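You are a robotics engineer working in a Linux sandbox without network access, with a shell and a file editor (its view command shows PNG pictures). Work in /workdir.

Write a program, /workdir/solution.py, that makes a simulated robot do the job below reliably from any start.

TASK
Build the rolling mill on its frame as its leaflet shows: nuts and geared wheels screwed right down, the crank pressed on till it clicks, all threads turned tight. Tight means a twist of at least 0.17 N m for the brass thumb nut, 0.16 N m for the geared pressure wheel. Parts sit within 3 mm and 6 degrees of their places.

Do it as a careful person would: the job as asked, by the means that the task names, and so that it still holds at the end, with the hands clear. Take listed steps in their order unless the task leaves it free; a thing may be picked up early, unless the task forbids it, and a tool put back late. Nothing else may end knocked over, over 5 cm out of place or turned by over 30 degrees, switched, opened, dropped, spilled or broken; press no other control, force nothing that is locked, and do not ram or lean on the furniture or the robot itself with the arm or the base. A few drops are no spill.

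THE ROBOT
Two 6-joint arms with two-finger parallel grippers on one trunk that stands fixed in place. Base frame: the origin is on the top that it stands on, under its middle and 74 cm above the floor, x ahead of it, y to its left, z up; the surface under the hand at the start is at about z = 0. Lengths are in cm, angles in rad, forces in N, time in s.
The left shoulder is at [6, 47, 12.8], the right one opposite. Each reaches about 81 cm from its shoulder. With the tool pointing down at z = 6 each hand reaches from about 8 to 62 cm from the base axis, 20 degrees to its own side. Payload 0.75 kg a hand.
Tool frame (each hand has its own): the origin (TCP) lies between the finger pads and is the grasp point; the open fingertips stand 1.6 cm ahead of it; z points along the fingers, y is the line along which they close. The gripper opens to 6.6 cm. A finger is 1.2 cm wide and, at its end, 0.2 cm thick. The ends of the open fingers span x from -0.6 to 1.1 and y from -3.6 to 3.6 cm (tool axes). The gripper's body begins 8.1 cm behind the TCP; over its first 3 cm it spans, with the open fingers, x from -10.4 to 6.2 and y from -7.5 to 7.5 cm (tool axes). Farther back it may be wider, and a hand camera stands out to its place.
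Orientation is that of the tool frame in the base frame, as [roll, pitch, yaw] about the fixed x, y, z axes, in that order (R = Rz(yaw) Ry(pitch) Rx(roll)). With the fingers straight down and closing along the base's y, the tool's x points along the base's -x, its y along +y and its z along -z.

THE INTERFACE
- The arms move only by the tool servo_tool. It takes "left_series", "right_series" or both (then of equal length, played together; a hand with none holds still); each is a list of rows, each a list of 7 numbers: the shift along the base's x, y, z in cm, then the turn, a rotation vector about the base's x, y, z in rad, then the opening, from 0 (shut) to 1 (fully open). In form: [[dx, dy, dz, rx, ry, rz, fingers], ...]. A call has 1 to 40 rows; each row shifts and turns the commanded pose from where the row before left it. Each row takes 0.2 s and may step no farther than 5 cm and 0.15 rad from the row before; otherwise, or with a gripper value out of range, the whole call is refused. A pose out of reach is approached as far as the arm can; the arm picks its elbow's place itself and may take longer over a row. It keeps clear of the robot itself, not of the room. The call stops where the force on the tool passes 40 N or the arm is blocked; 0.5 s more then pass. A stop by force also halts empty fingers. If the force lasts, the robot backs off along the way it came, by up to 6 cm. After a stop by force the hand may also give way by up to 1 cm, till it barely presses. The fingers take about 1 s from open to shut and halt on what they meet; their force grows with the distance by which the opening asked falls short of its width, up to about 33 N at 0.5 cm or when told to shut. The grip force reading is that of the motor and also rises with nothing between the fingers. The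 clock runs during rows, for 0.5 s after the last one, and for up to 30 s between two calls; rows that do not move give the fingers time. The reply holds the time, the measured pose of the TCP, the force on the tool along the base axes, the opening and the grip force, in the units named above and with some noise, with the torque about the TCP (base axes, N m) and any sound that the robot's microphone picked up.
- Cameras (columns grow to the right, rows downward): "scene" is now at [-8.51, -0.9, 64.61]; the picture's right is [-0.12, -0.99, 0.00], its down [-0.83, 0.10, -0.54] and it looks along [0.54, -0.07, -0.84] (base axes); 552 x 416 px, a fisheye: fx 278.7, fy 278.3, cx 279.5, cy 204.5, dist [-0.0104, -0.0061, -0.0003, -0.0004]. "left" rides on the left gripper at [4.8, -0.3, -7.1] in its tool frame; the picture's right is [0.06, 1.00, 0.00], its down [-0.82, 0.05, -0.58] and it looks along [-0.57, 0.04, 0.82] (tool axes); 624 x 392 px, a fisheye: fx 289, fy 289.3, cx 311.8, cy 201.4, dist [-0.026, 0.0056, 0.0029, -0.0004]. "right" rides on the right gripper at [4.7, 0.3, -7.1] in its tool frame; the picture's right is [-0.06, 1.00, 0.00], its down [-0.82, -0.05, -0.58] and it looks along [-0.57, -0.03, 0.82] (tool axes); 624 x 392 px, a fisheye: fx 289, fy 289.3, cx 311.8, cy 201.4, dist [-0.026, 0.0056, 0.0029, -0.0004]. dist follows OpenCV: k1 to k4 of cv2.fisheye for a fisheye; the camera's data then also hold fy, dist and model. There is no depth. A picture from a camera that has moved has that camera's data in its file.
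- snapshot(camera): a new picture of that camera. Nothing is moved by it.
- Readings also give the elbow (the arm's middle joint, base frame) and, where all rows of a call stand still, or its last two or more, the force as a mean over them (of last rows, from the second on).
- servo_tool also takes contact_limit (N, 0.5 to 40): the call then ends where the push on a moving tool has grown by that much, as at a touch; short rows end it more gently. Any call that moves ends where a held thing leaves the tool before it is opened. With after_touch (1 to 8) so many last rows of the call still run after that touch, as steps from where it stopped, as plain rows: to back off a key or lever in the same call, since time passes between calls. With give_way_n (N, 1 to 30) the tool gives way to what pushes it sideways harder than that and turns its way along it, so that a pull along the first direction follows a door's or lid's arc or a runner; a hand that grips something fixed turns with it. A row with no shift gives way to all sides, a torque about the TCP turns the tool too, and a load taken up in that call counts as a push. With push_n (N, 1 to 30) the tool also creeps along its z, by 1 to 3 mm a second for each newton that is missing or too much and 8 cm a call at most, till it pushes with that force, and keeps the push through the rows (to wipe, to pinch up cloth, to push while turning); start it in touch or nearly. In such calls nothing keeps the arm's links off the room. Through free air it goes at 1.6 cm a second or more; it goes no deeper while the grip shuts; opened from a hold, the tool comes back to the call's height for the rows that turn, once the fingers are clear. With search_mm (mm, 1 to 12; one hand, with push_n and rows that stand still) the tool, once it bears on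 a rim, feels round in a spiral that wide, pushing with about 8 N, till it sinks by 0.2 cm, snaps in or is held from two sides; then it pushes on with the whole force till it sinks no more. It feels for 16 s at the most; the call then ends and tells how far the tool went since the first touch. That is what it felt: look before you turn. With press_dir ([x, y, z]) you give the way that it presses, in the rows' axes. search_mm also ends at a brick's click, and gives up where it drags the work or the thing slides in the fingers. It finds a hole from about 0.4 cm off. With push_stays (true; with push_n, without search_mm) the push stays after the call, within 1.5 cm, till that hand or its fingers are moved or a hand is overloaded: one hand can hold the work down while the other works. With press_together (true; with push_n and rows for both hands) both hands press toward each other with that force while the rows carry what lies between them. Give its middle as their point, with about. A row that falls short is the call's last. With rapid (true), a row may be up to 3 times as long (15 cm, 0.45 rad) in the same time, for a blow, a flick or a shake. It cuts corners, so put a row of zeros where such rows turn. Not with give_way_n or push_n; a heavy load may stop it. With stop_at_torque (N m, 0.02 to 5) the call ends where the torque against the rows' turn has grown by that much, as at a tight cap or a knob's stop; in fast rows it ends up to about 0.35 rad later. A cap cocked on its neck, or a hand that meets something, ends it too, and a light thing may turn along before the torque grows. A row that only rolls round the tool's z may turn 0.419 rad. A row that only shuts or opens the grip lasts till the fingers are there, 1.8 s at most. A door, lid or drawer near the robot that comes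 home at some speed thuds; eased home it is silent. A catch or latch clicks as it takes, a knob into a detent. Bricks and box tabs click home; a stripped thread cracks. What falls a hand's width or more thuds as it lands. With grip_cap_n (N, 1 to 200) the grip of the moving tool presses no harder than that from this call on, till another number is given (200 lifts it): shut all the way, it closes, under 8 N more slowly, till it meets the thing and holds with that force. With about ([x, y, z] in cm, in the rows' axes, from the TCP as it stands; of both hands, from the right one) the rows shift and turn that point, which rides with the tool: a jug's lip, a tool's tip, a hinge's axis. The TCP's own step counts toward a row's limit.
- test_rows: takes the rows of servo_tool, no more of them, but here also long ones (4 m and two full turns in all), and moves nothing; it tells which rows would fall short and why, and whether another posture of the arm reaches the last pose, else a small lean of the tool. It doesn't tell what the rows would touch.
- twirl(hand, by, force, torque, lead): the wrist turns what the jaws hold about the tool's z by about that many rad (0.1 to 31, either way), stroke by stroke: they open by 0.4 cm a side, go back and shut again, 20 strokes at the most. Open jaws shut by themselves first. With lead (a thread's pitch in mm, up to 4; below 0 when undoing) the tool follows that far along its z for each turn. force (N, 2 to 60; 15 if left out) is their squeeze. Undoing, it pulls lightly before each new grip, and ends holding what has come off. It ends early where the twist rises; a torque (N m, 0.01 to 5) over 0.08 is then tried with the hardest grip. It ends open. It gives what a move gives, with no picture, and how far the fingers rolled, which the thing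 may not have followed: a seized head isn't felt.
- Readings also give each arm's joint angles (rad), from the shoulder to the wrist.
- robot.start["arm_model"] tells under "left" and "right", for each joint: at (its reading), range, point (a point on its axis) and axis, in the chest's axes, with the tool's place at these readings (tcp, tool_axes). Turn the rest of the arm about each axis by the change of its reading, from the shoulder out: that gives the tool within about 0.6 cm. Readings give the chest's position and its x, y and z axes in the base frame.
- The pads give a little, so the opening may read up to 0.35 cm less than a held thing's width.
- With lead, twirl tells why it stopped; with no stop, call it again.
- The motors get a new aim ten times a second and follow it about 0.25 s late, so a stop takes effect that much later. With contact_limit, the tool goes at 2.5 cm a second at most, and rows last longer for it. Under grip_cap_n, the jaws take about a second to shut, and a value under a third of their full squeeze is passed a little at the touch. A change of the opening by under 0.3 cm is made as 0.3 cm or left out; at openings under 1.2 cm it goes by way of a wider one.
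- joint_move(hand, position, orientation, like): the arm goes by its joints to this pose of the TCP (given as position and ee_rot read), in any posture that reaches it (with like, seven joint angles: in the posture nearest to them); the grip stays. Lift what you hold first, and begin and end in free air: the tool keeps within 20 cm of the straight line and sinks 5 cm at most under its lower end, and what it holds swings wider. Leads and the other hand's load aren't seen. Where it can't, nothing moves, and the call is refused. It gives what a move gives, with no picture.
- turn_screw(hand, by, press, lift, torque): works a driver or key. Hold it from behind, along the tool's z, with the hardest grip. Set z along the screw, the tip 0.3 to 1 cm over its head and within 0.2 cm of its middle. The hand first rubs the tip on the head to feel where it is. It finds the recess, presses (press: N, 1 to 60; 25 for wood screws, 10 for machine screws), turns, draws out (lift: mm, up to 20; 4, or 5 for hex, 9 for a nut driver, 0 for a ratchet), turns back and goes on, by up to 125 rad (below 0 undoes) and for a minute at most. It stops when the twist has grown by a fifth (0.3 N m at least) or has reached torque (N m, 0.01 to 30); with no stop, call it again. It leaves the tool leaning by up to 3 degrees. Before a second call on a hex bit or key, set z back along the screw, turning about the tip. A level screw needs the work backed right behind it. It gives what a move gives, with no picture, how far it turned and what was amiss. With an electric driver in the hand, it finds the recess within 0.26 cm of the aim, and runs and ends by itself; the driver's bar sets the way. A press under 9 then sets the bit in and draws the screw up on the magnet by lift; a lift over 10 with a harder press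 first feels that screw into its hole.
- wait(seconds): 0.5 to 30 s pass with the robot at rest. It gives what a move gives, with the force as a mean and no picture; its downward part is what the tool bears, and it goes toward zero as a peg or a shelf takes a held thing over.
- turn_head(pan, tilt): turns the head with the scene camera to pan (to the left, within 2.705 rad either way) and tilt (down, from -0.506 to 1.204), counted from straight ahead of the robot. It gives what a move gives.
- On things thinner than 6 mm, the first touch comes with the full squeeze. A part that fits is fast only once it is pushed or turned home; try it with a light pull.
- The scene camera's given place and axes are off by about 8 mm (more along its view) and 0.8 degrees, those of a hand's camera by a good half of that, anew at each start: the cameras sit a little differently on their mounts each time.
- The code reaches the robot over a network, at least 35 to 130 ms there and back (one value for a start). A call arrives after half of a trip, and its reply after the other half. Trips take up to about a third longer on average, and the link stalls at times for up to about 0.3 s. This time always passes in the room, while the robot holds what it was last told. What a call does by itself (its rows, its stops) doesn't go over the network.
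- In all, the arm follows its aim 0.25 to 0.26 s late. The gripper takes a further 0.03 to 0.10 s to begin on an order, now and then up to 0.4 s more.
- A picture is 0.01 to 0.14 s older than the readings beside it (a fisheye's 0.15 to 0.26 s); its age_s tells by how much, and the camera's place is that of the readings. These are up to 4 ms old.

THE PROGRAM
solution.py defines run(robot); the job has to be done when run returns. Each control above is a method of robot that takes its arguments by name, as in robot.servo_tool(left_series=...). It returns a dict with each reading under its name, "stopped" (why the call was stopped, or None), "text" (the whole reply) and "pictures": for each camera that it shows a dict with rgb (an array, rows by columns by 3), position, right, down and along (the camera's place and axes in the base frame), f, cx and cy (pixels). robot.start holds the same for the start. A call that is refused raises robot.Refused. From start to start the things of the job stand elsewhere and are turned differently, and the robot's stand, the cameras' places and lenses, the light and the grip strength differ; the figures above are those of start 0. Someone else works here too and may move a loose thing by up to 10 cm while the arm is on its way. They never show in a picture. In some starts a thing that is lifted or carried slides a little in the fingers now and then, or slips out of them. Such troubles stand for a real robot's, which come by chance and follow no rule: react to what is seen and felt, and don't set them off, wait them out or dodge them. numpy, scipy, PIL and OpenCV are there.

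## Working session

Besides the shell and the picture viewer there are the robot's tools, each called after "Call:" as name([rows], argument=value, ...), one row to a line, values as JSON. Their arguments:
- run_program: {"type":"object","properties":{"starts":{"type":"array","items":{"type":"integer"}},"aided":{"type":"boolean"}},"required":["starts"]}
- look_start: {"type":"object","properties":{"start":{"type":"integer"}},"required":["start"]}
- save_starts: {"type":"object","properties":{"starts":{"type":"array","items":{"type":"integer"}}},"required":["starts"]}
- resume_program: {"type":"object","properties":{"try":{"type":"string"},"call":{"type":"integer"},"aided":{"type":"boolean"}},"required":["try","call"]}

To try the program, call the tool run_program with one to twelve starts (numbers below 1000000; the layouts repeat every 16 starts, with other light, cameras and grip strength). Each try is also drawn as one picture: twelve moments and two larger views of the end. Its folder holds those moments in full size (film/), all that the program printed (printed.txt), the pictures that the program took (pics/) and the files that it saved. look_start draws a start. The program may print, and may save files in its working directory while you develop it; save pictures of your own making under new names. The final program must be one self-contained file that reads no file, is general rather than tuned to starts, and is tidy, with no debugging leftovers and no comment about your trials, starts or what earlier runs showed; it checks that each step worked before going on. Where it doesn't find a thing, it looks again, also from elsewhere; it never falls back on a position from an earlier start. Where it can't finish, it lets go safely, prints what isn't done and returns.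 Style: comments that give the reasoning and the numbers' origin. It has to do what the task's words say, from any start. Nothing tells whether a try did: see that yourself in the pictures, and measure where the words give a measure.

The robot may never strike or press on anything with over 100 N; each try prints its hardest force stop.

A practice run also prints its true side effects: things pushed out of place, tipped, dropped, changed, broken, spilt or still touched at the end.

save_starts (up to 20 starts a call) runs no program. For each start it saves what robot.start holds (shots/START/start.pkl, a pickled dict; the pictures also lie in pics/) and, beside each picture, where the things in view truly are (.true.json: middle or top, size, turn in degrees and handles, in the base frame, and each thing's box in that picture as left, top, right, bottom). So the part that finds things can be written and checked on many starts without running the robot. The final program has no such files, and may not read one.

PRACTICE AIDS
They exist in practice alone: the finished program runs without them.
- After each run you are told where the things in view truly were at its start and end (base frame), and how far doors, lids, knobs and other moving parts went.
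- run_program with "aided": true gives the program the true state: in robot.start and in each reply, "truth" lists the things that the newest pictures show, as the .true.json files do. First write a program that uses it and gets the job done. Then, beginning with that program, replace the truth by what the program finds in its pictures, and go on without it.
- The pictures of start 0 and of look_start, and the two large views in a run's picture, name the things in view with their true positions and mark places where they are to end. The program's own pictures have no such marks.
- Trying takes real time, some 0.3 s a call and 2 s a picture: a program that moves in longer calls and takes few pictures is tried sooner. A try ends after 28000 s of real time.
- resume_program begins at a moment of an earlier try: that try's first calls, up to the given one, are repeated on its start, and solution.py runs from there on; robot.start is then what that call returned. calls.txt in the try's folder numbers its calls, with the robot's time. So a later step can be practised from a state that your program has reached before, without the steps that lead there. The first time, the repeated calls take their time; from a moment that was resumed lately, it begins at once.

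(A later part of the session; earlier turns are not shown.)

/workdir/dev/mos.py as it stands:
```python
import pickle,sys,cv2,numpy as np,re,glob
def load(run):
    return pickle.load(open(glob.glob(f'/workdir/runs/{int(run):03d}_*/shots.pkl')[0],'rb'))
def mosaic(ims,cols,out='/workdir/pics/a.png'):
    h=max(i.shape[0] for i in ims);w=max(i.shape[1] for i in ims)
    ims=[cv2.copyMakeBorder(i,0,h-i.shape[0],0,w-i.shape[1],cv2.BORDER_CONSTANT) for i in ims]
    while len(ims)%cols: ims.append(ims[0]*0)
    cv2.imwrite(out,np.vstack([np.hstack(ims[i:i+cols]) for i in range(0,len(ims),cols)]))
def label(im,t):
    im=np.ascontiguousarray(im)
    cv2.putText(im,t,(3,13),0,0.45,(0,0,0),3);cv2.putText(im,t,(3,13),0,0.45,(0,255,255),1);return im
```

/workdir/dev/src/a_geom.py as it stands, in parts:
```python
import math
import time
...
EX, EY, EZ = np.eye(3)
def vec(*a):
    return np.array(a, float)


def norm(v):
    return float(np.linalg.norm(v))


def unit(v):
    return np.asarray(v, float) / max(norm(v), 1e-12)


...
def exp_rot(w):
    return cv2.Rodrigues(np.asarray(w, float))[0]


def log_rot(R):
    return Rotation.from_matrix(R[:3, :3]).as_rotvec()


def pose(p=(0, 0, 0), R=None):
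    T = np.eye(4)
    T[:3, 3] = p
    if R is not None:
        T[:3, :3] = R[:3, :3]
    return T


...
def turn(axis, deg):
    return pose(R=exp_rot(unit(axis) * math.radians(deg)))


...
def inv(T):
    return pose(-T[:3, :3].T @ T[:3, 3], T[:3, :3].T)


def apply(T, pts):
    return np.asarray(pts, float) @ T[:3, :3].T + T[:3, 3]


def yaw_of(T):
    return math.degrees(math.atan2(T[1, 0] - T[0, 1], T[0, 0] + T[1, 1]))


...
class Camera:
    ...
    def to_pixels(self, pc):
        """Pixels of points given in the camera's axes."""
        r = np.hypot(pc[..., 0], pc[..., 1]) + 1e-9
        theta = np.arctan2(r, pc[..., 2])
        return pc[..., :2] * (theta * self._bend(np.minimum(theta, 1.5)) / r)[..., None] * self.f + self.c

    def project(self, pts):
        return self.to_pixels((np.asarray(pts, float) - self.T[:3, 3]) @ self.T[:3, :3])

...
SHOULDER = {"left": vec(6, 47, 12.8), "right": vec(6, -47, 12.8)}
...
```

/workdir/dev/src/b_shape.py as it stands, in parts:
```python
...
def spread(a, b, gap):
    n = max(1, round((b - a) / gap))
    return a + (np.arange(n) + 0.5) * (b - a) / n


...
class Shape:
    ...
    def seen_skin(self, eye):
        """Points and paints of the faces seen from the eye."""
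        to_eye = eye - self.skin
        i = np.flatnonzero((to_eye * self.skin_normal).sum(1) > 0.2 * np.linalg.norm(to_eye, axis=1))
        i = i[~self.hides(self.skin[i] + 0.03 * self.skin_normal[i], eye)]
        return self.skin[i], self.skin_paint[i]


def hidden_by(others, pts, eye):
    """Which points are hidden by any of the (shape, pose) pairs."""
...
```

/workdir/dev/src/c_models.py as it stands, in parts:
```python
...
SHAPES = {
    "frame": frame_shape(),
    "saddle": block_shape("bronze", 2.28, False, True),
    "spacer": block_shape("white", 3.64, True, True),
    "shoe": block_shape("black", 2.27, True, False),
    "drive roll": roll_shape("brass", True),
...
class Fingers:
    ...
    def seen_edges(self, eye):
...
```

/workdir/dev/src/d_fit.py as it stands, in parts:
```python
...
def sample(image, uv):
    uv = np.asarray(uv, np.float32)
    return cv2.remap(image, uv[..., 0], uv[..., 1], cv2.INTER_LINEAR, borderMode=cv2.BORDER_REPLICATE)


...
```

View /workdir/pics/a.png

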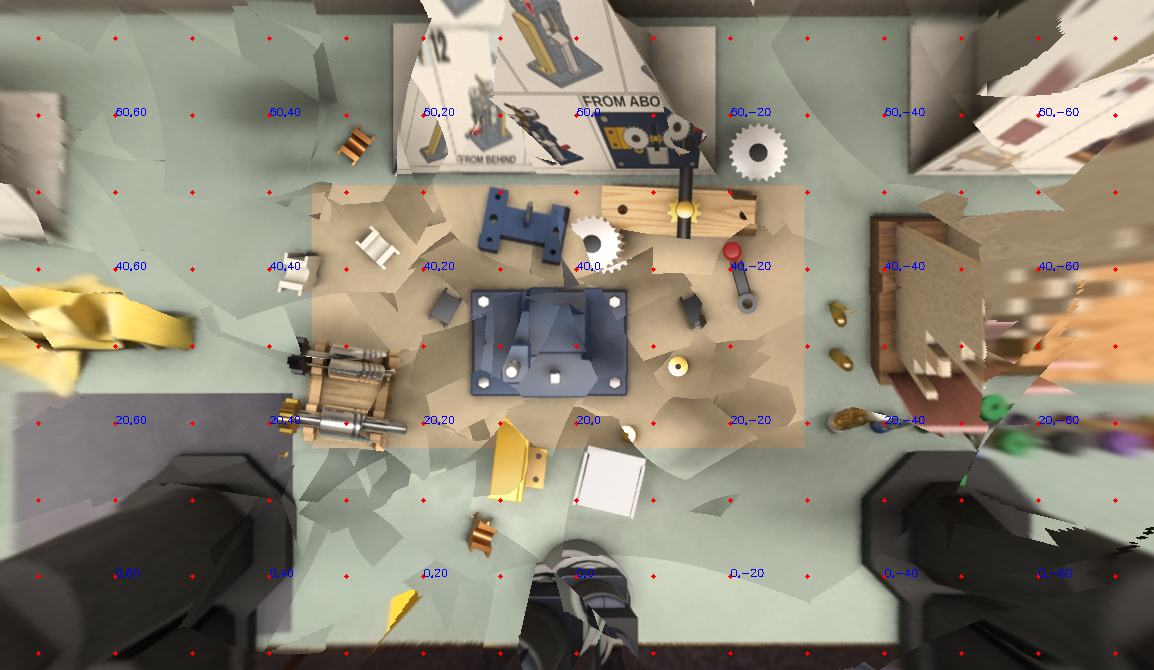

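```bash
cd /workdir/dev && cat > t9.py <<'E'
from ba import *
from c_models import *
from d_fit import sample
from collections import defaultdict
V,obs,P=pickle.load(open('ba5c.pkl','rb'))
def white(vs):
    o=[]
    for v in vs:
        p=v.soft[::4,::4].reshape(-1,3);p=p[p.min(1)>60];g=p.sum(1);a,b=np.percentile(g,[40,90]);o.append(p[(g>=a)&(g<=b)].mean(0))
    print(np.mean(o,0),np.std(o,0));return np.mean(o,0)
W={sd:white([v for v in V if v.side==sd]) for sd in('left','right')}
D=defaultdict(list)
for o in obs:
    o.sh=SHAPES[dict(drive='drive roll',top='top roll').get(o.kind,o.kind)]
    if o.kind=='tee': o.X=o.X@turn(EZ,90)
for v in V:
    for o in obs:
        if norm(o.X[:3,3]-v.T[:3,3])>35: continue
        p,pa=o.sh.seen_skin(apply(inv(o.X),v.T[:3,3]));p=apply(o.X,p);uv=v.project(p)
        k=(np.hypot(*(uv-v.c).T)<280)&(uv[:,1]>4)&(uv[:,1]<v.h-5);k[k]=~v.mask[uv[k,1].astype(int),uv[k,0].astype(int)]
        if k.sum()<10: continue
        k[k]=~hidden_by([(b.sh,b.X) for b in obs if b is not o],p[k],v.T[:3,3])
        if k.sum()<10: continue
        c=np.log((sample(v.soft,uv[k][None])[0]/W[v.side])+.04)
        f=np.column_stack([c.max(1),c[:,0]-c[:,1],c[:,1]-c[:,2]])
        for n in set(pa[k]): D[n,o.kind].append(f[pa[k]==n])
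for k in sorted(D):
    f=np.vstack(D[k]);print('%-7s %-7s'%k,*np.percentile(f,[5,20,50,80,95],axis=0).T)
for n,c in dict(mat=(203,179,146),bench=(175,184,166),finger=(32,28,24)).items():
    c=np.log(vec(*c)/W['left']+.04);print(n,vec(c.max(),c[0]-c[1],c[1]-c[2]))
for s in range(16):
    d=pickle.load(open(f'../shots/{s}/start.pkl','rb'));o=[]
    for c in('scene','left','right'):
        p=d['pictures'][c]['rgb'][::4,::4].reshape(-1,3).astype(float);p=p[p.min(1)>60];g=p.sum(1);a,b=np.percentile(g,[40,90]);o.append(p[(g>=a)&(g<=b)].mean(0).round())
    print(s,*o)
E
python3 t9.py
```

```text
[179.77 170.25 145.41] [13.96 12.32 10.69]
[183.66 171.32 146.25] [12.07 11.84 10.94]
black   crank   [-2.23 -1.48 -1.19 -0.58 -0.23] [-0.04 -0.01  0.07  0.11  0.18] [-0.16 -0.12 -0.01  0.1   0.15]
black   shoe    [-1.66 -1.37 -1.1  -0.75 -0.4 ] [-0.03 -0.01  0.06  0.09  0.12] [-0.16 -0.12  0.04  0.11  0.16]
black   tee     [-1.47 -1.27 -0.99 -0.72 -0.47] [-0.01  0.02  0.05  0.11  0.17] [-0.12 -0.08 -0.03  0.1   0.27]
black   top     [-2.   -1.72 -1.32 -0.83 -0.39] [-0.09 -0.06  0.    0.1   0.19] [-0.15 -0.1  -0.03  0.07  0.21]
black   wheel   [-1.37 -1.19 -0.92 -0.66 -0.43] [-0.03 -0.01  0.02  0.04  0.05] [-0.14 -0.12 -0.07 -0.04 -0.02]
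blue    bridge  [-1.09 -0.67 -0.21 -0.11 -0.06] [-0.24 -0.23 -0.2  -0.08  0.02] [-0.43 -0.42 -0.4  -0.24 -0.09]
blue    frame   [-1.19 -0.92 -0.56 -0.22 -0.07] [-0.28 -0.23 -0.17 -0.1  -0.01] [-0.46 -0.42 -0.36 -0.27 -0.13]
brass   drive   [-0.96 -0.69 -0.48 -0.27  0.22] [0.05 0.15 0.25 0.33 0.37] [0.1  0.37 0.64 0.91 1.1 ]
brass   nut     [-0.65 -0.37 -0.19 -0.    0.26] [0.01 0.14 0.2  0.26 0.29] [0.09 0.34 0.62 0.76 0.91]
brass   tee     [-0.78 -0.58 -0.4  -0.19  0.02] [0.09 0.18 0.27 0.35 0.39] [0.22 0.47 0.77 1.02 1.18]
bronze  saddle  [-0.9  -0.71 -0.5  -0.32  0.04] [0.06 0.19 0.3  0.39 0.51] [0.08 0.27 0.46 0.57 0.76]
red     crank   [-0.99 -0.54 -0.31 -0.06  0.21] [0.2  0.45 0.78 0.99 1.1 ] [-0.08  0.02  0.1   0.14  0.17]
steel   bridge  [-0.73 -0.63 -0.48 -0.28 -0.07] [-0.24 -0.1  -0.    0.03  0.07] [-0.43 -0.29 -0.11 -0.03  0.02]
steel   drive   [-1.14 -0.76 -0.41 -0.16  0.15] [-0.06 -0.01  0.04  0.13  0.2 ] [-0.13 -0.07 -0.03  0.11  0.27]
steel   frame   [-0.87 -0.72 -0.49 -0.1   0.49] [-0.26 -0.16 -0.04  0.    0.04] [-0.44 -0.36 -0.15 -0.09 -0.02]
steel   guide   [-0.46 -0.22 -0.03  0.22  0.53] [-0.11 -0.07 -0.04 -0.01  0.02] [-0.15 -0.11 -0.08 -0.03  0.01]
steel   top     [-1.01 -0.67 -0.34 -0.08  0.14] [-0.03  0.02  0.05  0.14  0.2 ] [-0.12 -0.06 -0.02  0.17  0.26]
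steel   wheel   [-0.75 -0.45 -0.17  0.08  0.51] [-0.05 -0.02  0.01  0.05  0.1 ] [-0.15 -0.11 -0.06  0.    0.09]
white   spacer  [-0.66 -0.36 -0.11  0.25  0.48] [-0.04 -0.01  0.04  0.06  0.08] [-0.09 -0.05  0.02  0.05  0.09]
wood    cradle  [-1.15 -0.69 -0.24  0.04  0.23] [0.12 0.14 0.16 0.22 0.28] [0.13 0.15 0.18 0.28 0.38]
wood    holder  [-0.89 -0.5   0.1   0.24  0.28] [0.11 0.13 0.15 0.2  0.24] [0.14 0.17 0.2  0.27 0.33]
yellow  guard   [-0.95 -0.57 -0.29 -0.1   0.31] [0.09 0.18 0.24 0.28 0.31] [0.34 0.76 1.04 1.29 1.7 ]
mat [0.16 0.07 0.04]
bench [ 0.17 -0.1  -0.05]
finger [-1.52  0.06 -0.  ]
0 [237. 237. 214.] [185. 172. 145.] [193. 175. 145.]
1 [237. 221. 191.] [208. 190. 160.] [182. 168. 145.]
2 [186. 192. 178.] [165. 167. 150.] [184. 181. 161.]
3 [196. 199. 176.] [183. 173. 145.] [182. 171. 142.]
4 [210. 223. 217.] [199. 197. 180.] [204. 202. 179.]
5 [249. 241. 222.] [210. 196. 166.] [197. 184. 152.]
6 [218. 213. 189.] [190. 183. 158.] [179. 170. 146.]
7 [214. 210. 187.] [184. 175. 138.] [207. 193. 161.]
8 [204. 206. 190.] [204. 201. 173.] [213. 208. 180.]
9 [196. 187. 160.] [184. 170. 140.] [172. 163. 137.]
10 [230. 216. 186.] [217. 203. 166.] [235. 217. 177.]
11 [214. 210. 190.] [214. 201. 170.] [232. 218. 186.]
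12 [242. 230. 199.] [185. 175. 144.] [223. 215. 184.]
13 [197. 191. 160.] [178. 165. 132.] [185. 166. 132.]
14 [202. 204. 190.] [164. 158. 139.] [168. 163. 145.]
15 [213. 206. 182.] [188. 180. 151.] [193. 179. 148.]
```

```bash
cd /workdir/dev && sed -i 's/^import math$/import copy\nimport functools\nimport itertools\nimport math/' src/a_geom.py && cat > src/d_fit.py <<'E'
from c_models import *  # DEV
# ------------------------------------------------------------------------------------------------
# Seeing: a coarse search by outline and colour, then a fit of the shape's edges to the picture.
# ------------------------------------------------------------------------------------------------
# The range of each paint in log brightness, log red/green and log green/blue, all taken against the
# bench's mean colour in the same camera, which cancels exposure and colour cast (9: no limit).
PAINTS = {
    "black": ((-9, -0.7), (-0.08, 0.16), (-0.17, 0.17)),
    "blue": ((-9, 0.2), (-9, -0.08), (-9, -0.24)),
    "brass": ((-1.0, 9), (0.03, 0.35), (0.35, 9)),
    "yellow": ((-1.1, 9), (0.06, 0.34), (0.55, 9)),
    "bronze": ((-1.2, 0.4), (0.25, 0.7), (0.22, 0.95)),
    "red": ((-1.2, 9), (0.5, 9), (-0.15, 0.25)),
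    "steel": ((-0.9, 9), (-0.06, 0.06), (-0.18, 0.02)),
    "white": ((-0.45, 9), (-0.05, 0.07), (-0.16, 0.06)),
    "wood": ((-0.9, 9), (0.12, 0.28), (0.14, 0.38)),
}
PAINT_BLUR = (0.3, 0.06, 0.1)      # how fast the likeness fades outside those ranges
PAINT_INDEX = {name: i for i, name in enumerate(PAINTS)}
DIRECTIONS = 8                     # edge directions told apart in the search


def bench_colour(rgb):
    """The mean of the lighter, but not the lightest, pixels: these are nearly all bench and mat."""
    p = rgb[::4, ::4].reshape(-1, 3).astype(float)
    p = p[p.min(1) > 0.3 * np.percentile(p.min(1), 90)]
    lo, hi = np.percentile(p.sum(1), [40, 90])
    return p[(p.sum(1) >= lo) & (p.sum(1) <= hi)].mean(0)


def sample(image, uv):
    uv = np.asarray(uv, np.float32)
    return cv2.remap(image, uv[..., 0], uv[..., 1], cv2.INTER_LINEAR, borderMode=cv2.BORDER_REPLICATE)


class View(Camera):
    """A picture made ready for matching. `screens` are (shape, pose in the camera's axes) in the way."""

    def __init__(self, picture, white):
        super().__init__(picture)
        self.soft = cv2.GaussianBlur(self.rgb.astype(np.float32), (0, 0), 0.6)
        self.white, self.screens, self.maps = white, [], {}

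    def placed(self, T):
        other = copy.copy(self)
        other.T = T
        return other

    def inside(self, uv):
        """Which pixels lie in the picture and in the lens's image circle."""
        return ((uv > 3).all(-1) & (uv < (self.w - 4, self.h - 4)).all(-1)
                & (np.linalg.norm(uv - self.c, axis=-1) < 0.49 * self.w))

    def shows(self, pts, others=()):
        seen = self.inside(self.project(pts))
        screens = [(shape, self.T @ X) for shape, X in self.screens]
        if seen.any():
            seen[seen] = ~hidden_by([*screens, *others], pts[seen], self.T[:3, 3])
        return seen

    def open_pixels(self, others=()):
        """A quarter-size mask of the pixels that look past the fingers and `others` to the bench."""
        uv = np.dstack(np.meshgrid(np.arange(2, self.w + 2, 4), np.arange(2, self.h + 2, 4)))
        rays = self.rays(uv.reshape(-1, 2)) @ self.T[:3, :3].T
        far = np.minimum((self.T[2, 3] - 1.3) / np.maximum(-rays[:, 2], 1e-3), 100)
        return self.shows(self.T[:3, 3] + rays * far[:, None], others).reshape(uv.shape[:2])

    def paint_maps(self):
        """For each paint, how like it each pixel is (0 to 255)."""
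        if "paint" not in self.maps:
            c = np.log(self.soft / self.white.astype(np.float32) + np.float32(0.04))
            traits = (c.max(2), c[..., 0] - c[..., 1], c[..., 1] - c[..., 2])
            self.maps["paint"] = np.array([
                255 * np.exp(-0.5 * sum(((x - np.clip(x, *span)) / blur) ** 2
                                        for x, span, blur in zip(traits, spans, PAINT_BLUR)))
                for spans in PAINTS.values()]).astype(np.uint8)
        return self.maps["paint"]

    def edge_maps(self, slack):
        """For each direction, how clearly an edge of it passes within `slack` pixels (0 to 255)."""
        if slack not in self.maps:
            gx, gy = (cv2.Sobel(self.soft, cv2.CV_32F, a, 1 - a) / 8 for a in (1, 0))
            xx, xy, yy = (gx * gx).sum(2), (gx * gy).sum(2), (gy * gy).sum(2)
            power = xx + yy + 1e-6
            clear = power / (power + (2.5 + 0.03 * self.soft.mean(2)) ** 2)
            disc = cv2.getStructuringElement(cv2.MORPH_ELLIPSE, (2 * slack + 1, 2 * slack + 1))
            maps = []
            for a in np.arange(DIRECTIONS) * math.pi / DIRECTIONS:
                c, s = math.cos(a), math.sin(a)
                m = 255 * clear * ((xx * s * s - 2 * xy * c * s + yy * c * c) / power) ** 5
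                maps.append(cv2.GaussianBlur(cv2.dilate(m, disc), (0, 0), 0.3 + 0.5 * slack))
            self.maps[slack] = np.array(maps).astype(np.uint8)
        return self.maps[slack]

    def look_up(self, maps, layer, uv):
        return maps[layer, np.clip(uv[..., 1] + 0.5, 0, self.h - 1).astype(int),
                    np.clip(uv[..., 0] + 0.5, 0, self.w - 1).astype(int)] / np.float32(255)


def direction_index(d):
    return np.round(np.arctan2(d[..., 1], d[..., 0]) * (DIRECTIONS / math.pi)).astype(int) % DIRECTIONS


@functools.lru_cache(maxsize=None)
def template(kind, bearing, rise, close):
    """A fixed number of edge and face points of a kind, as seen from a direction (in 15 deg steps)."""
    shape, a, b = SHAPES[kind], math.radians(15 * bearing), math.radians(15 * rise + 7.5)
    eye = shape.middle + (shape.radius + (12 if close else 35)) * vec(
        math.cos(a) * math.cos(b), math.sin(a) * math.cos(b), math.sin(b))
    p, t, outline = shape.seen_edges(eye)
    # Points are drawn by the length that their edge has in the picture; creases show less surely.
    share = np.cumsum(np.linalg.norm(np.cross(t, unit(eye - shape.middle)), axis=1) * np.where(outline, 1, 0.4))
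    i = np.searchsorted(share, spread(0, share[-1], share[-1] / 64))
    skin, paint = shape.seen_skin(eye)
    j = spread(0, len(skin), len(skin) / 32).astype(int)
    return np.vstack([p[i], p[i] + 0.05 * t[i], skin[j]]).astype(np.float32), [PAINT_INDEX[n] for n in paint[j]]


def match(view, kind, poses, slack, mask):
    """For many poses of a kind: how well each matches the picture (0 to 1) and how much of it shows."""
    C = (inv(view.T) @ poses).astype(np.float32)
    eye = -np.einsum("mji,mj->mi", C[:, :3, :3], C[:, :3, 3]) - SHAPES[kind].middle
    far = np.linalg.norm(eye, axis=1)
    keys = np.column_stack([np.round(np.degrees(np.arctan2(eye[:, 1], eye[:, 0])) / 15) % 24,
                            np.degrees(np.arcsin(0.999 * eye[:, 2] / far)) // 15, far < 22]).astype(int)
    _, first, which = np.unique(keys @ (1, 48, 24), return_index=True, return_inverse=True)
    points, paints = (np.array(a)[which] for a in zip(*(template(kind, *k) for k in keys[first].tolist())))
    uv = view.to_pixels(points @ C[:, :3, :3].transpose(0, 2, 1) + C[:, None, :3, 3])
    cell = np.clip(uv / 4, 0, (mask.shape[1] - 1, mask.shape[0] - 1)).astype(int)
    seen = mask[cell[..., 1], cell[..., 0]]
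    edge = view.look_up(view.edge_maps(slack), direction_index(uv[:, 64:128] - uv[:, :64]), uv[:, :64])
    paint = view.look_up(view.paint_maps(), paints, uv[:, 128:])
    edge = (edge * seen[:, :64]).sum(1) / (seen[:, :64].sum(1) + 1)
    paint = (paint * seen[:, 128:]).sum(1) / (seen[:, 128:].sum(1) + 1)
    return edge * (0.15 + 0.85 * paint), seen.mean(1)


def edge_pixels(view, X, p, t):
    """Where edge points of a shape at X fall in the picture, and the edge's normal there."""
    uv = view.project(apply(X, p))
    along = view.project(apply(X, p + 0.01 * t)) - uv
    along /= np.linalg.norm(along, axis=1, keepdims=True) + 1e-12
    return uv, np.column_stack([-along[:, 1], along[:, 0]])


def steps_across(view, uv, normal, reach):
    """The three strongest colour steps on a line across each edge point: offsets (px), strengths."""
    s = np.arange(-reach - 1.5, reach + 1.6, 0.5)
    line = uv[:, None] + s[None, :, None] * normal[:, None]
    along = np.column_stack([normal[:, 1], -normal[:, 0]])[:, None]
    left, middle, right = (sample(view.soft, line + k * along) for k in (-1.2, 0, 1.2))
    colour = (left + middle + right) / 3
    slope = np.linalg.norm(colour[:, 4:] + colour[:, 3:-1] - colour[:, 1:-3] - colour[:, :-4], axis=2) / 3
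    askew = np.linalg.norm(left - right, axis=2)[:, 3:-3] / 2.4
    a, b, c = slope[:, :-2], slope[:, 1:-1], slope[:, 2:]
    offset = s[3:-3] + 0.25 * (a - c) / np.minimum(a - 2 * b + c, -1e-6)
    # A step counts by its size against the grain, which grows with brightness, and only where it
    # runs along the edge.
    grain = 2.0 + 0.025 * colour[:, 3:-3].mean(2)
    strength = np.where((b > a) & (b >= c), b * b / (b * b + grain ** 2 + 6 * askew ** 2), 0)
    best = np.argsort(-strength, axis=1)[:, :3]
    strength = np.take_along_axis(strength, best, 1)
    return np.where(strength > 0, np.take_along_axis(offset, best, 1), 99), strength


def visible_edges(view, shape, X, others):
    """The edge points that show in a view, thinned out to about one in 2.5 pixels."""
    p, t, outline = shape.seen_edges(apply(inv(X), view.T[:3, 3]))
    uv, normal = edge_pixels(view, X, p, t)
    i = np.unique((uv // 2.5).astype(int) @ (8, 80000) + direction_index(normal), return_index=True)[1]
    i = i[view.shows(apply(X, p[i]), others)]
    return p[i], t[i], outline[i]


def twist(d):
    return pose(d[:3], exp_rot(d[3:]))


def untwist(T):
    return np.concatenate([T[:3, 3], log_rot(T)])


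class Fit:
    """A shape's pose X, fitted to its edges in some views, starting from a guess.

    `doubt` holds the guess's standard errors (3 in cm, 3 in degrees) in the axes of `about`, and
    `reach` how many pixels it may be off. `edges` is the share of the outline that was found, and
    `information` the inverse covariance that the pictures give for a twist in the axes of `about`.
    """

    def __init__(self, views, shape, X, doubt, others=(), about=None, reach=6):
        self.shape, self.views, self.others = shape, views, others
        self.about = about = pose(apply(X, shape.middle)) if about is None else about
        prior = np.diag(np.concatenate([doubt[:3], np.radians(doubt[3:])]) ** -2.0)
        back, guess = inv(about), X
        for width in [w for w in (14, 9, 6, 4, 2.5, 1.6) if w <= reach * 0.7] + [1.0, 0.8]:
            seen = [(view, *visible_edges(view, shape, X, others)) for view in views]
            lines = [self._scan(view, X, p, t, outline, 2 * width + 1) for view, p, t, outline in seen if len(p) > 3]
            for _ in range(4):
                H, g, found, self.count = np.zeros((6, 6)), np.zeros(6), 0.0, 0.0
                for view, p, trust, uv0, normal, offsets, strengths in lines:
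                    pw = apply(X, p)
                    uv = view.project(pw + 1e-3 * np.vstack([0 * EX, about[:3, :3].T])[:, None])
                    G = ((uv[1:] - uv[0]) * normal).sum(2).T / 1e-3
                    J = np.hstack([G, np.cross(apply(back, pw), G)])
                    left = offsets - ((uv[0] - uv0) * normal).sum(1, keepdims=True)
                    w = strengths / (1 + (left / width) ** 2) ** 2
                    r, w = left[np.arange(len(p)), w.argmax(1)], w.max(1) * trust
                    found, self.count = found + w.sum(), self.count + trust.sum()
                    w = w / max(width, 1.2) ** 2    # neighbouring points err together
                    H, g = H + J.T @ (J * w[:, None]), g + J.T @ (w * r)
                step = np.linalg.solve(H + prior, g - prior @ untwist(back @ X @ inv(guess) @ about))
                X = about @ twist(1.2 * step) @ back @ X
        self.X, self.information, self.edges = X, H, found / (self.count + 5)
        self.errors = np.sqrt(np.diag(np.linalg.inv(H + prior)))

    @staticmethod
    def _scan(view, X, p, t, outline, reach):
        uv, normal = edge_pixels(view, X, p, t)
        return (view, p, np.where(outline, 1.0, 0.5), uv, normal, *steps_across(view, uv, normal, reach))

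    @functools.cached_property
    def colour(self):
        """The share of the shape's visible faces that have its paint."""
        found, count = 0.0, 1.0
        for view in self.views:
            p, paint = self.shape.seen_skin(apply(inv(self.X), view.T[:3, 3]))
            p = apply(self.X, p)
            seen = view.shows(p, self.others)
            layers = np.array([PAINT_INDEX[name] for name in paint[seen]], int)
            found += view.look_up(view.paint_maps(), layers, view.project(p[seen])).sum()
            count += seen.sum()
        return found / count

    @property
    def quality(self):
        return self.edges * (0.15 + 0.85 * self.colour)


def upright_poses(spots, yaws, rest):
    """Every spot (x, y) with every yaw, for a thing that rests on the bench in the pose `rest`."""
    poses = np.tile(np.array([turn(EZ, yaw) @ rest for yaw in yaws]), (len(spots), 1, 1))
    poses[:, :2, 3] += np.repeat(spots, len(yaws), 0)
    return poses


def grid(x0, x1, y0, y1, step):
    return np.array(np.meshgrid(spread(x0, x1, step), spread(y0, y1, step))).reshape(2, -1).T


def best_apart(poses, scores, count, apart):
    """The best poses, no two of them nearer than `apart`."""
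    scores, chosen = scores.copy(), []
    while len(chosen) < count and len(scores) and scores.max() > 0:
        i = int(scores.argmax())
        chosen.append((poses[i], float(scores[i])))
        scores[np.linalg.norm(poses[:, :3, 3] - poses[i, :3, 3], axis=1) < apart] = 0
    return chosen


def find_frame(view):
    """The frame in a picture of the whole bench: the one large blue thing. None if it isn't seen."""
    spots = grid(5, 65, -45, 45, 1.0)
    blue = cv2.blur(view.paint_maps()[PAINT_INDEX["blue"]], (25, 25))[None]
    spots = spots[view.look_up(blue, 0, view.project(np.column_stack([spots, np.full(len(spots), 3)]))) > 0.4]
    if not len(spots):
        return None
    poses = upright_poses(spots, range(0, 360, 6), np.eye(4))
    score, shown = match(view, "frame", poses, 2, view.open_pixels())
    fits = [Fit([view], SHAPES["frame"], X, (2, 2, 1, 1, 1, 8)) for X, _ in best_apart(poses, score * shown, 3, 1.5)]
    fit = max(fits, key=lambda f: f.quality)
    return fit if fit.quality > 0.25 else None


E
cat > dv.py <<'E'
import sys; sys.path.insert(0,'/workdir/dev/src')
from d_fit import *
from mos import *
np.set_printoptions(precision=2,suppress=True,linewidth=170)
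def start(s): return pickle.load(open(f'/workdir/shots/{s}/start.pkl','rb'))
COL=[(0,0,255),(0,255,0),(255,0,255),(255,128,0),(0,255,255)]
def over(v,items,z=1,box=None,others=(),flip=True):
    im=(255*(v.rgb[:,:,::-1]/255.)**0.8).astype(np.uint8);x0,y0,x1,y1=box or (0,0,v.w,v.h)
    im=cv2.warpAffine(im,np.array([[z,0,-x0*z],[0,z,-y0*z]],float),(int((x1-x0)*z),int((y1-y0)*z)),flags=cv2.INTER_CUBIC)
    for k,(sh,X) in enumerate(items):
        p=visible_edges(v,sh,X,[o for j,o in enumerate(items) if j!=k]+list(others))[0]
        for u in ((v.project(apply(X,p))-[x0,y0])*z).round().astype(int):
            if 0<=u[0]<im.shape[1] and 0<=u[1]<im.shape[0]: im[u[1]:u[1]+(2 if z>2 else 1),u[0]:u[0]+(2 if z>2 else 1)]=COL[k%5]
    return np.ascontiguousarray(im[::-1,::-1]) if flip else im
E
cat > t10.py <<'E'
from dv import *
ims=[];FR={}
for s in range(16):
    d=start(s);p=d['pictures']['scene'];t=time.time();v=View(p,bench_colour(p['rgb']));f=find_frame(v)
    if f is None: print(s,None);continue
    print(s,f.X[:3,3],round(yaw_of(f.X),1),'%.2f %.2f'%(f.edges,f.colour),'%.1fs'%(time.time()-t),[round(norm((f.X[:3,3]-SHOULDER[h])[:2]),1) for h in SHOULDER]);FR[s]=f.X
    xs,ys=np.meshgrid(np.arange(45,-15,-.3),np.arange(55,-65,-.3),indexing='ij');P=np.dstack([xs,ys,0*xs])
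    im=np.ascontiguousarray(sample(v.rgb,v.project(apply(f.X,P)))[:,:,::-1])
    for x,y in((20.3,20.4),(20.3,-21),(-7,-41.4),(15,-41.4),(0,0)): cv2.circle(im,(int((55-y)/.3),int((45-x)/.3)),2,(0,0,255),-1)
    ims.append(label(im,str(s)))
mosaic(ims,4);pickle.dump(FR,open('frames.pkl','wb'))
E
python3 t10.py
```

```text
0 [33.1   2.67 -0.64] 0.6 0.48 0.90 1.3s [52.0, 56.6]
1 [32.18  3.85 -1.63] 0.5 0.46 0.70 0.4s [50.5, 57.2]
2 [33.35  2.58 -0.33] -0.0 0.47 0.87 0.5s [52.2, 56.6]
3 [33.47 -8.33 -0.8 ] -0.4 0.46 0.90 0.5s [61.8, 47.4]
4 [31.82 13.58  0.48] -0.1 0.46 0.87 0.6s [42.2, 65.9]
5 [32.08  3.53 -1.13] -0.1 0.47 0.87 0.5s [50.7, 56.9]
6 [30.92  2.7   0.36] 0.1 0.49 0.89 0.5s [50.8, 55.6]
7 [29.97 -6.2  -1.65] 0.3 0.43 0.82 0.5s [58.4, 47.3]
8 [32.61 -6.47 -0.1 ] -0.3 0.44 0.80 0.5s [59.7, 48.5]
9 [32.31  2.73 -0.2 ] 0.7 0.45 0.72 0.4s [51.5, 56.3]
10 [32.47 14.59  0.44] 0.2 0.44 0.81 0.5s [41.8, 67.0]
11 [32.75  4.83 -1.4 ] 0.1 0.49 0.86 0.5s [49.9, 58.3]
12 [32.55 -7.6   0.37] 0.0 0.49 0.83 0.5s [60.7, 47.5]
13 [32.19  2.48  0.22] 0.0 0.51 0.86 0.5s [51.6, 56.0]
14 [32.85 24.32 -0.79] 0.5 0.44 0.83 0.6s [35.1, 76.2]
15 [29.76  3.99 -0.88] 0.4 0.48 0.86 0.4s [49.1, 56.3]
```

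View /workdir/pics/a.png

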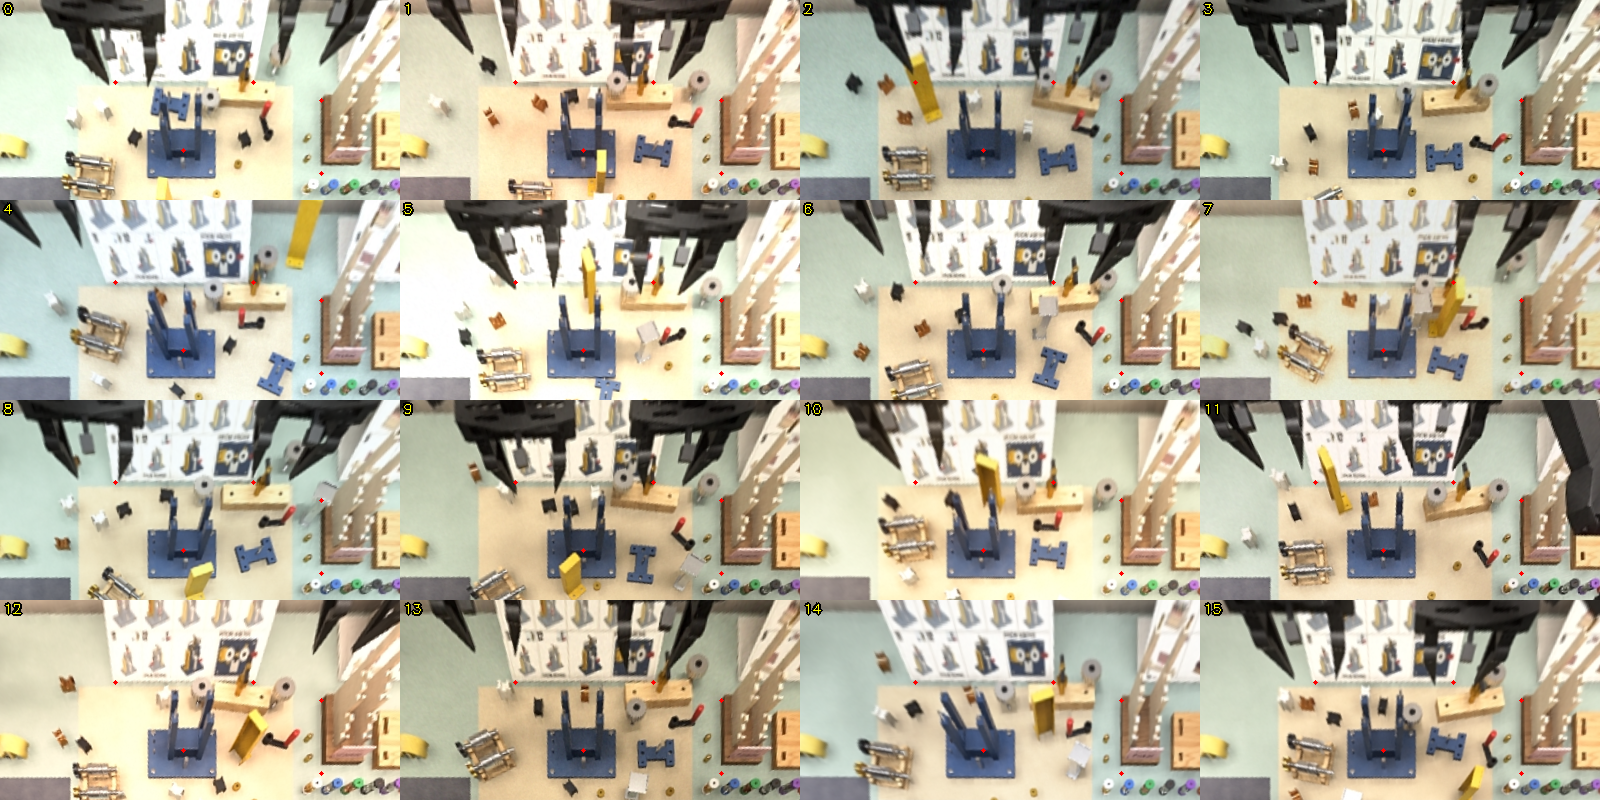

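```bash
cd /workdir; ls; ls dev dev/src runs; wc -l dev/src/*; cat dev/src/a_geom.py
```

```text
dev
pics
runs
shots
solution.py
start0
dev:
ba.py
ba5.pkl
ba5b.pkl
ba5c.pkl
base0.py
dv.py
frames.pkl
kin0.py
lay.py
mos.py
photo_base.py
pm.py
show.py
src
t1.py
t10.py
t2.py
t3.py
t4.py
t5.py
t6.py
t7.py
t8.py
t9.py
zoom.py

dev/src:
a_geom.py
b_shape.py
c_models.py
d_fit.py

runs:
002_start1
003_start0
004_start0
005_start0
006_start0
  179 dev/src/a_geom.py
  174 dev/src/b_shape.py
  139 dev/src/c_models.py
  274 dev/src/d_fit.py
  766 total
import copy
import functools
import itertools
import math
import time

import cv2
import numpy as np
from scipy.spatial.transform import Rotation

# ------------------------------------------------------------------------------------------------
# Geometry.  Lengths are in cm, poses are 4 x 4 matrices, and angles written out are in degrees.
# ------------------------------------------------------------------------------------------------
EX, EY, EZ = np.eye(3)


def vec(*a):
    return np.array(a, float)


def norm(v):
    return float(np.linalg.norm(v))


def unit(v):
    return np.asarray(v, float) / max(norm(v), 1e-12)


def wrap(deg, period=360.0):
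    return (deg + period / 2) % period - period / 2


def exp_rot(w):
    return cv2.Rodrigues(np.asarray(w, float))[0]


def log_rot(R):
    return Rotation.from_matrix(R[:3, :3]).as_rotvec()


def pose(p=(0, 0, 0), R=None):
    T = np.eye(4)
    T[:3, 3] = p
    if R is not None:
        T[:3, :3] = R[:3, :3]
    return T


def shift(x=0.0, y=0.0, z=0.0):
    return pose((x, y, z))


def turn(axis, deg):
    return pose(R=exp_rot(unit(axis) * math.radians(deg)))


def flat(x, y, yaw, z=0.0):
    """An upright pose."""
    return shift(x, y, z) @ turn(EZ, yaw)


def inv(T):
    return pose(-T[:3, :3].T @ T[:3, 3], T[:3, :3].T)


def apply(T, pts):
    return np.asarray(pts, float) @ T[:3, :3].T + T[:3, 3]


def yaw_of(T):
    return math.degrees(math.atan2(T[1, 0] - T[0, 1], T[0, 0] + T[1, 1]))


def tilt_of(T):
    return math.degrees(math.acos(np.clip(T[2, 2], -1, 1)))


def angle_between(A, B):
    return math.degrees(norm(log_rot(A[:3, :3] @ B[:3, :3].T)))


def blend(A, B, s):
    R = exp_rot(s * log_rot(B[:3, :3] @ A[:3, :3].T)) @ A[:3, :3]
    return pose(A[:3, 3] + s * (B[:3, 3] - A[:3, 3]), R)


DOWN = pose(R=np.diag([-1.0, 1.0, -1.0]))   # fingers down, closing along y, camera on the -x side


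class Camera:
    """A fisheye picture with its lens and its pose T (columns: right, down, along, position)."""

    def __init__(self, picture):
        self.rgb = np.ascontiguousarray(picture["rgb"])
        self.h, self.w = self.rgb.shape[:2]
        self.f = vec(picture["f"], picture.get("fy", picture["f"]))
        self.c = vec(picture["cx"], picture["cy"])
        self.k = np.array(picture["dist"], float)
        u, _, vt = np.linalg.svd(np.array([picture["right"], picture["down"], picture["along"]]).T)
        self.T = pose(picture["position"], u @ vt)

    def _bend(self, theta):
        t, k = theta * theta, self.k
        return 1 + t * (k[0] + t * (k[1] + t * (k[2] + t * k[3])))

    def to_pixels(self, pc):
        """Pixels of points given in the camera's axes."""
        r = np.hypot(pc[..., 0], pc[..., 1]) + 1e-9
        theta = np.arctan2(r, pc[..., 2])
        return pc[..., :2] * (theta * self._bend(np.minimum(theta, 1.5)) / r)[..., None] * self.f + self.c

    def project(self, pts):
        return self.to_pixels((np.asarray(pts, float) - self.T[:3, 3]) @ self.T[:3, :3])

    def rays(self, uv):
        """Unit rays through pixels, in the camera's axes."""
        m = (np.asarray(uv, float) - self.c) / self.f
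        d = np.hypot(m[..., 0], m[..., 1]) + 1e-9
        theta = d
        for _ in range(5):
            theta = d / self._bend(theta)
        return np.concatenate([m * (np.sin(theta) / d)[..., None], np.cos(theta)[..., None]], -1)

    def on_plane(self, uv, z=0.0):
        """Where the rays through pixels meet the level plane at height z."""
        d = self.rays(uv) @ self.T[:3, :3].T
        return self.T[:3, 3] + d * ((z - self.T[2, 3]) / np.minimum(d[..., 2], -1e-3))[..., None]


# ------------------------------------------------------------------------------------------------
# Arm kinematics.  The link lengths are those of robot.start["arm_model"] with all joints at zero.
# ------------------------------------------------------------------------------------------------
SHOULDER = {"left": vec(6, 47, 12.8), "right": vec(6, -47, 12.8)}
ROLL_SIGN = {"left": -1.0, "right": 1.0}     # the left arm's three roll joints count the other way
UPPER_ARM, FOREARM, HAND = vec(5.955, 0, 30.0), 30.0, 19.98
JOINT_MIN = vec(-3.054, -1.815, 0.035, -3.054, -1.833, -3.054)
JOINT_MAX = vec(3.054, 1.222, 3.107, 3.054, 2.199, 3.054)


def link_poses(side, q):
    """The pose of each of the six joints, and last that of the tool."""
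    s = ROLL_SIGN[side]
    steps = (SHOULDER[side], (0, 0, 0), UPPER_ARM, (0, 0, FOREARM), (0, 0, 0), (0, 0, 0))
    T, out = np.eye(4), []
    for step, axis, angle in zip(steps, (s * EZ, EY, EY, s * EZ, EY, s * EZ), q):
        T = T @ pose(step, exp_rot(axis * angle))
        out.append(T)
    return out + [T @ shift(z=HAND)]


def forward(side, q):
    return link_poses(side, q)[-1]


def jacobian(side, q):
    """The tool's shift (cm) and turn (rad) for each rad of each joint."""
    links, s = link_poses(side, q), ROLL_SIGN[side]
    axes = np.array([L[:3, :3] @ a for L, a in zip(links, (s * EZ, EY, EY, s * EZ, EY, s * EZ))])
    levers = links[-1][:3, 3] - np.array([L[:3, 3] for L in links[:6]])
    return np.vstack([np.cross(axes, levers).T, axes.T])


def inverse(side, T):
    """Joint angles for a tool pose, elbow up and wrist bent down; None if it is out of reach."""
    s = ROLL_SIGN[side]
    w = T[:3, 3] - HAND * T[:3, 2] - SHOULDER[side]
    upper, lean = math.hypot(UPPER_ARM[0], UPPER_ARM[2]), math.atan2(UPPER_ARM[0], UPPER_ARM[2])
    cos_bend = (w @ w - upper ** 2 - FOREARM ** 2) / (2 * upper * FOREARM)
    if abs(cos_bend) >= 1:
        return None
    bend, bearing = math.acos(cos_bend), math.atan2(w[1], w[0])
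    q1 = (math.atan2(math.hypot(w[0], w[1]), w[2]) - lean
          - math.atan2(FOREARM * math.sin(bend), upper + FOREARM * cos_bend))
    q2 = bend + lean
    W = (exp_rot(EZ * bearing) @ exp_rot(EY * (q1 + q2))).T @ T[:3, :3]
    return vec(s * bearing, q1, q2, s * math.atan2(W[1, 2], W[0, 2]),
               math.acos(np.clip(W[2, 2], -1, 1)), s * math.atan2(W[2, 1], -W[2, 0]))
```

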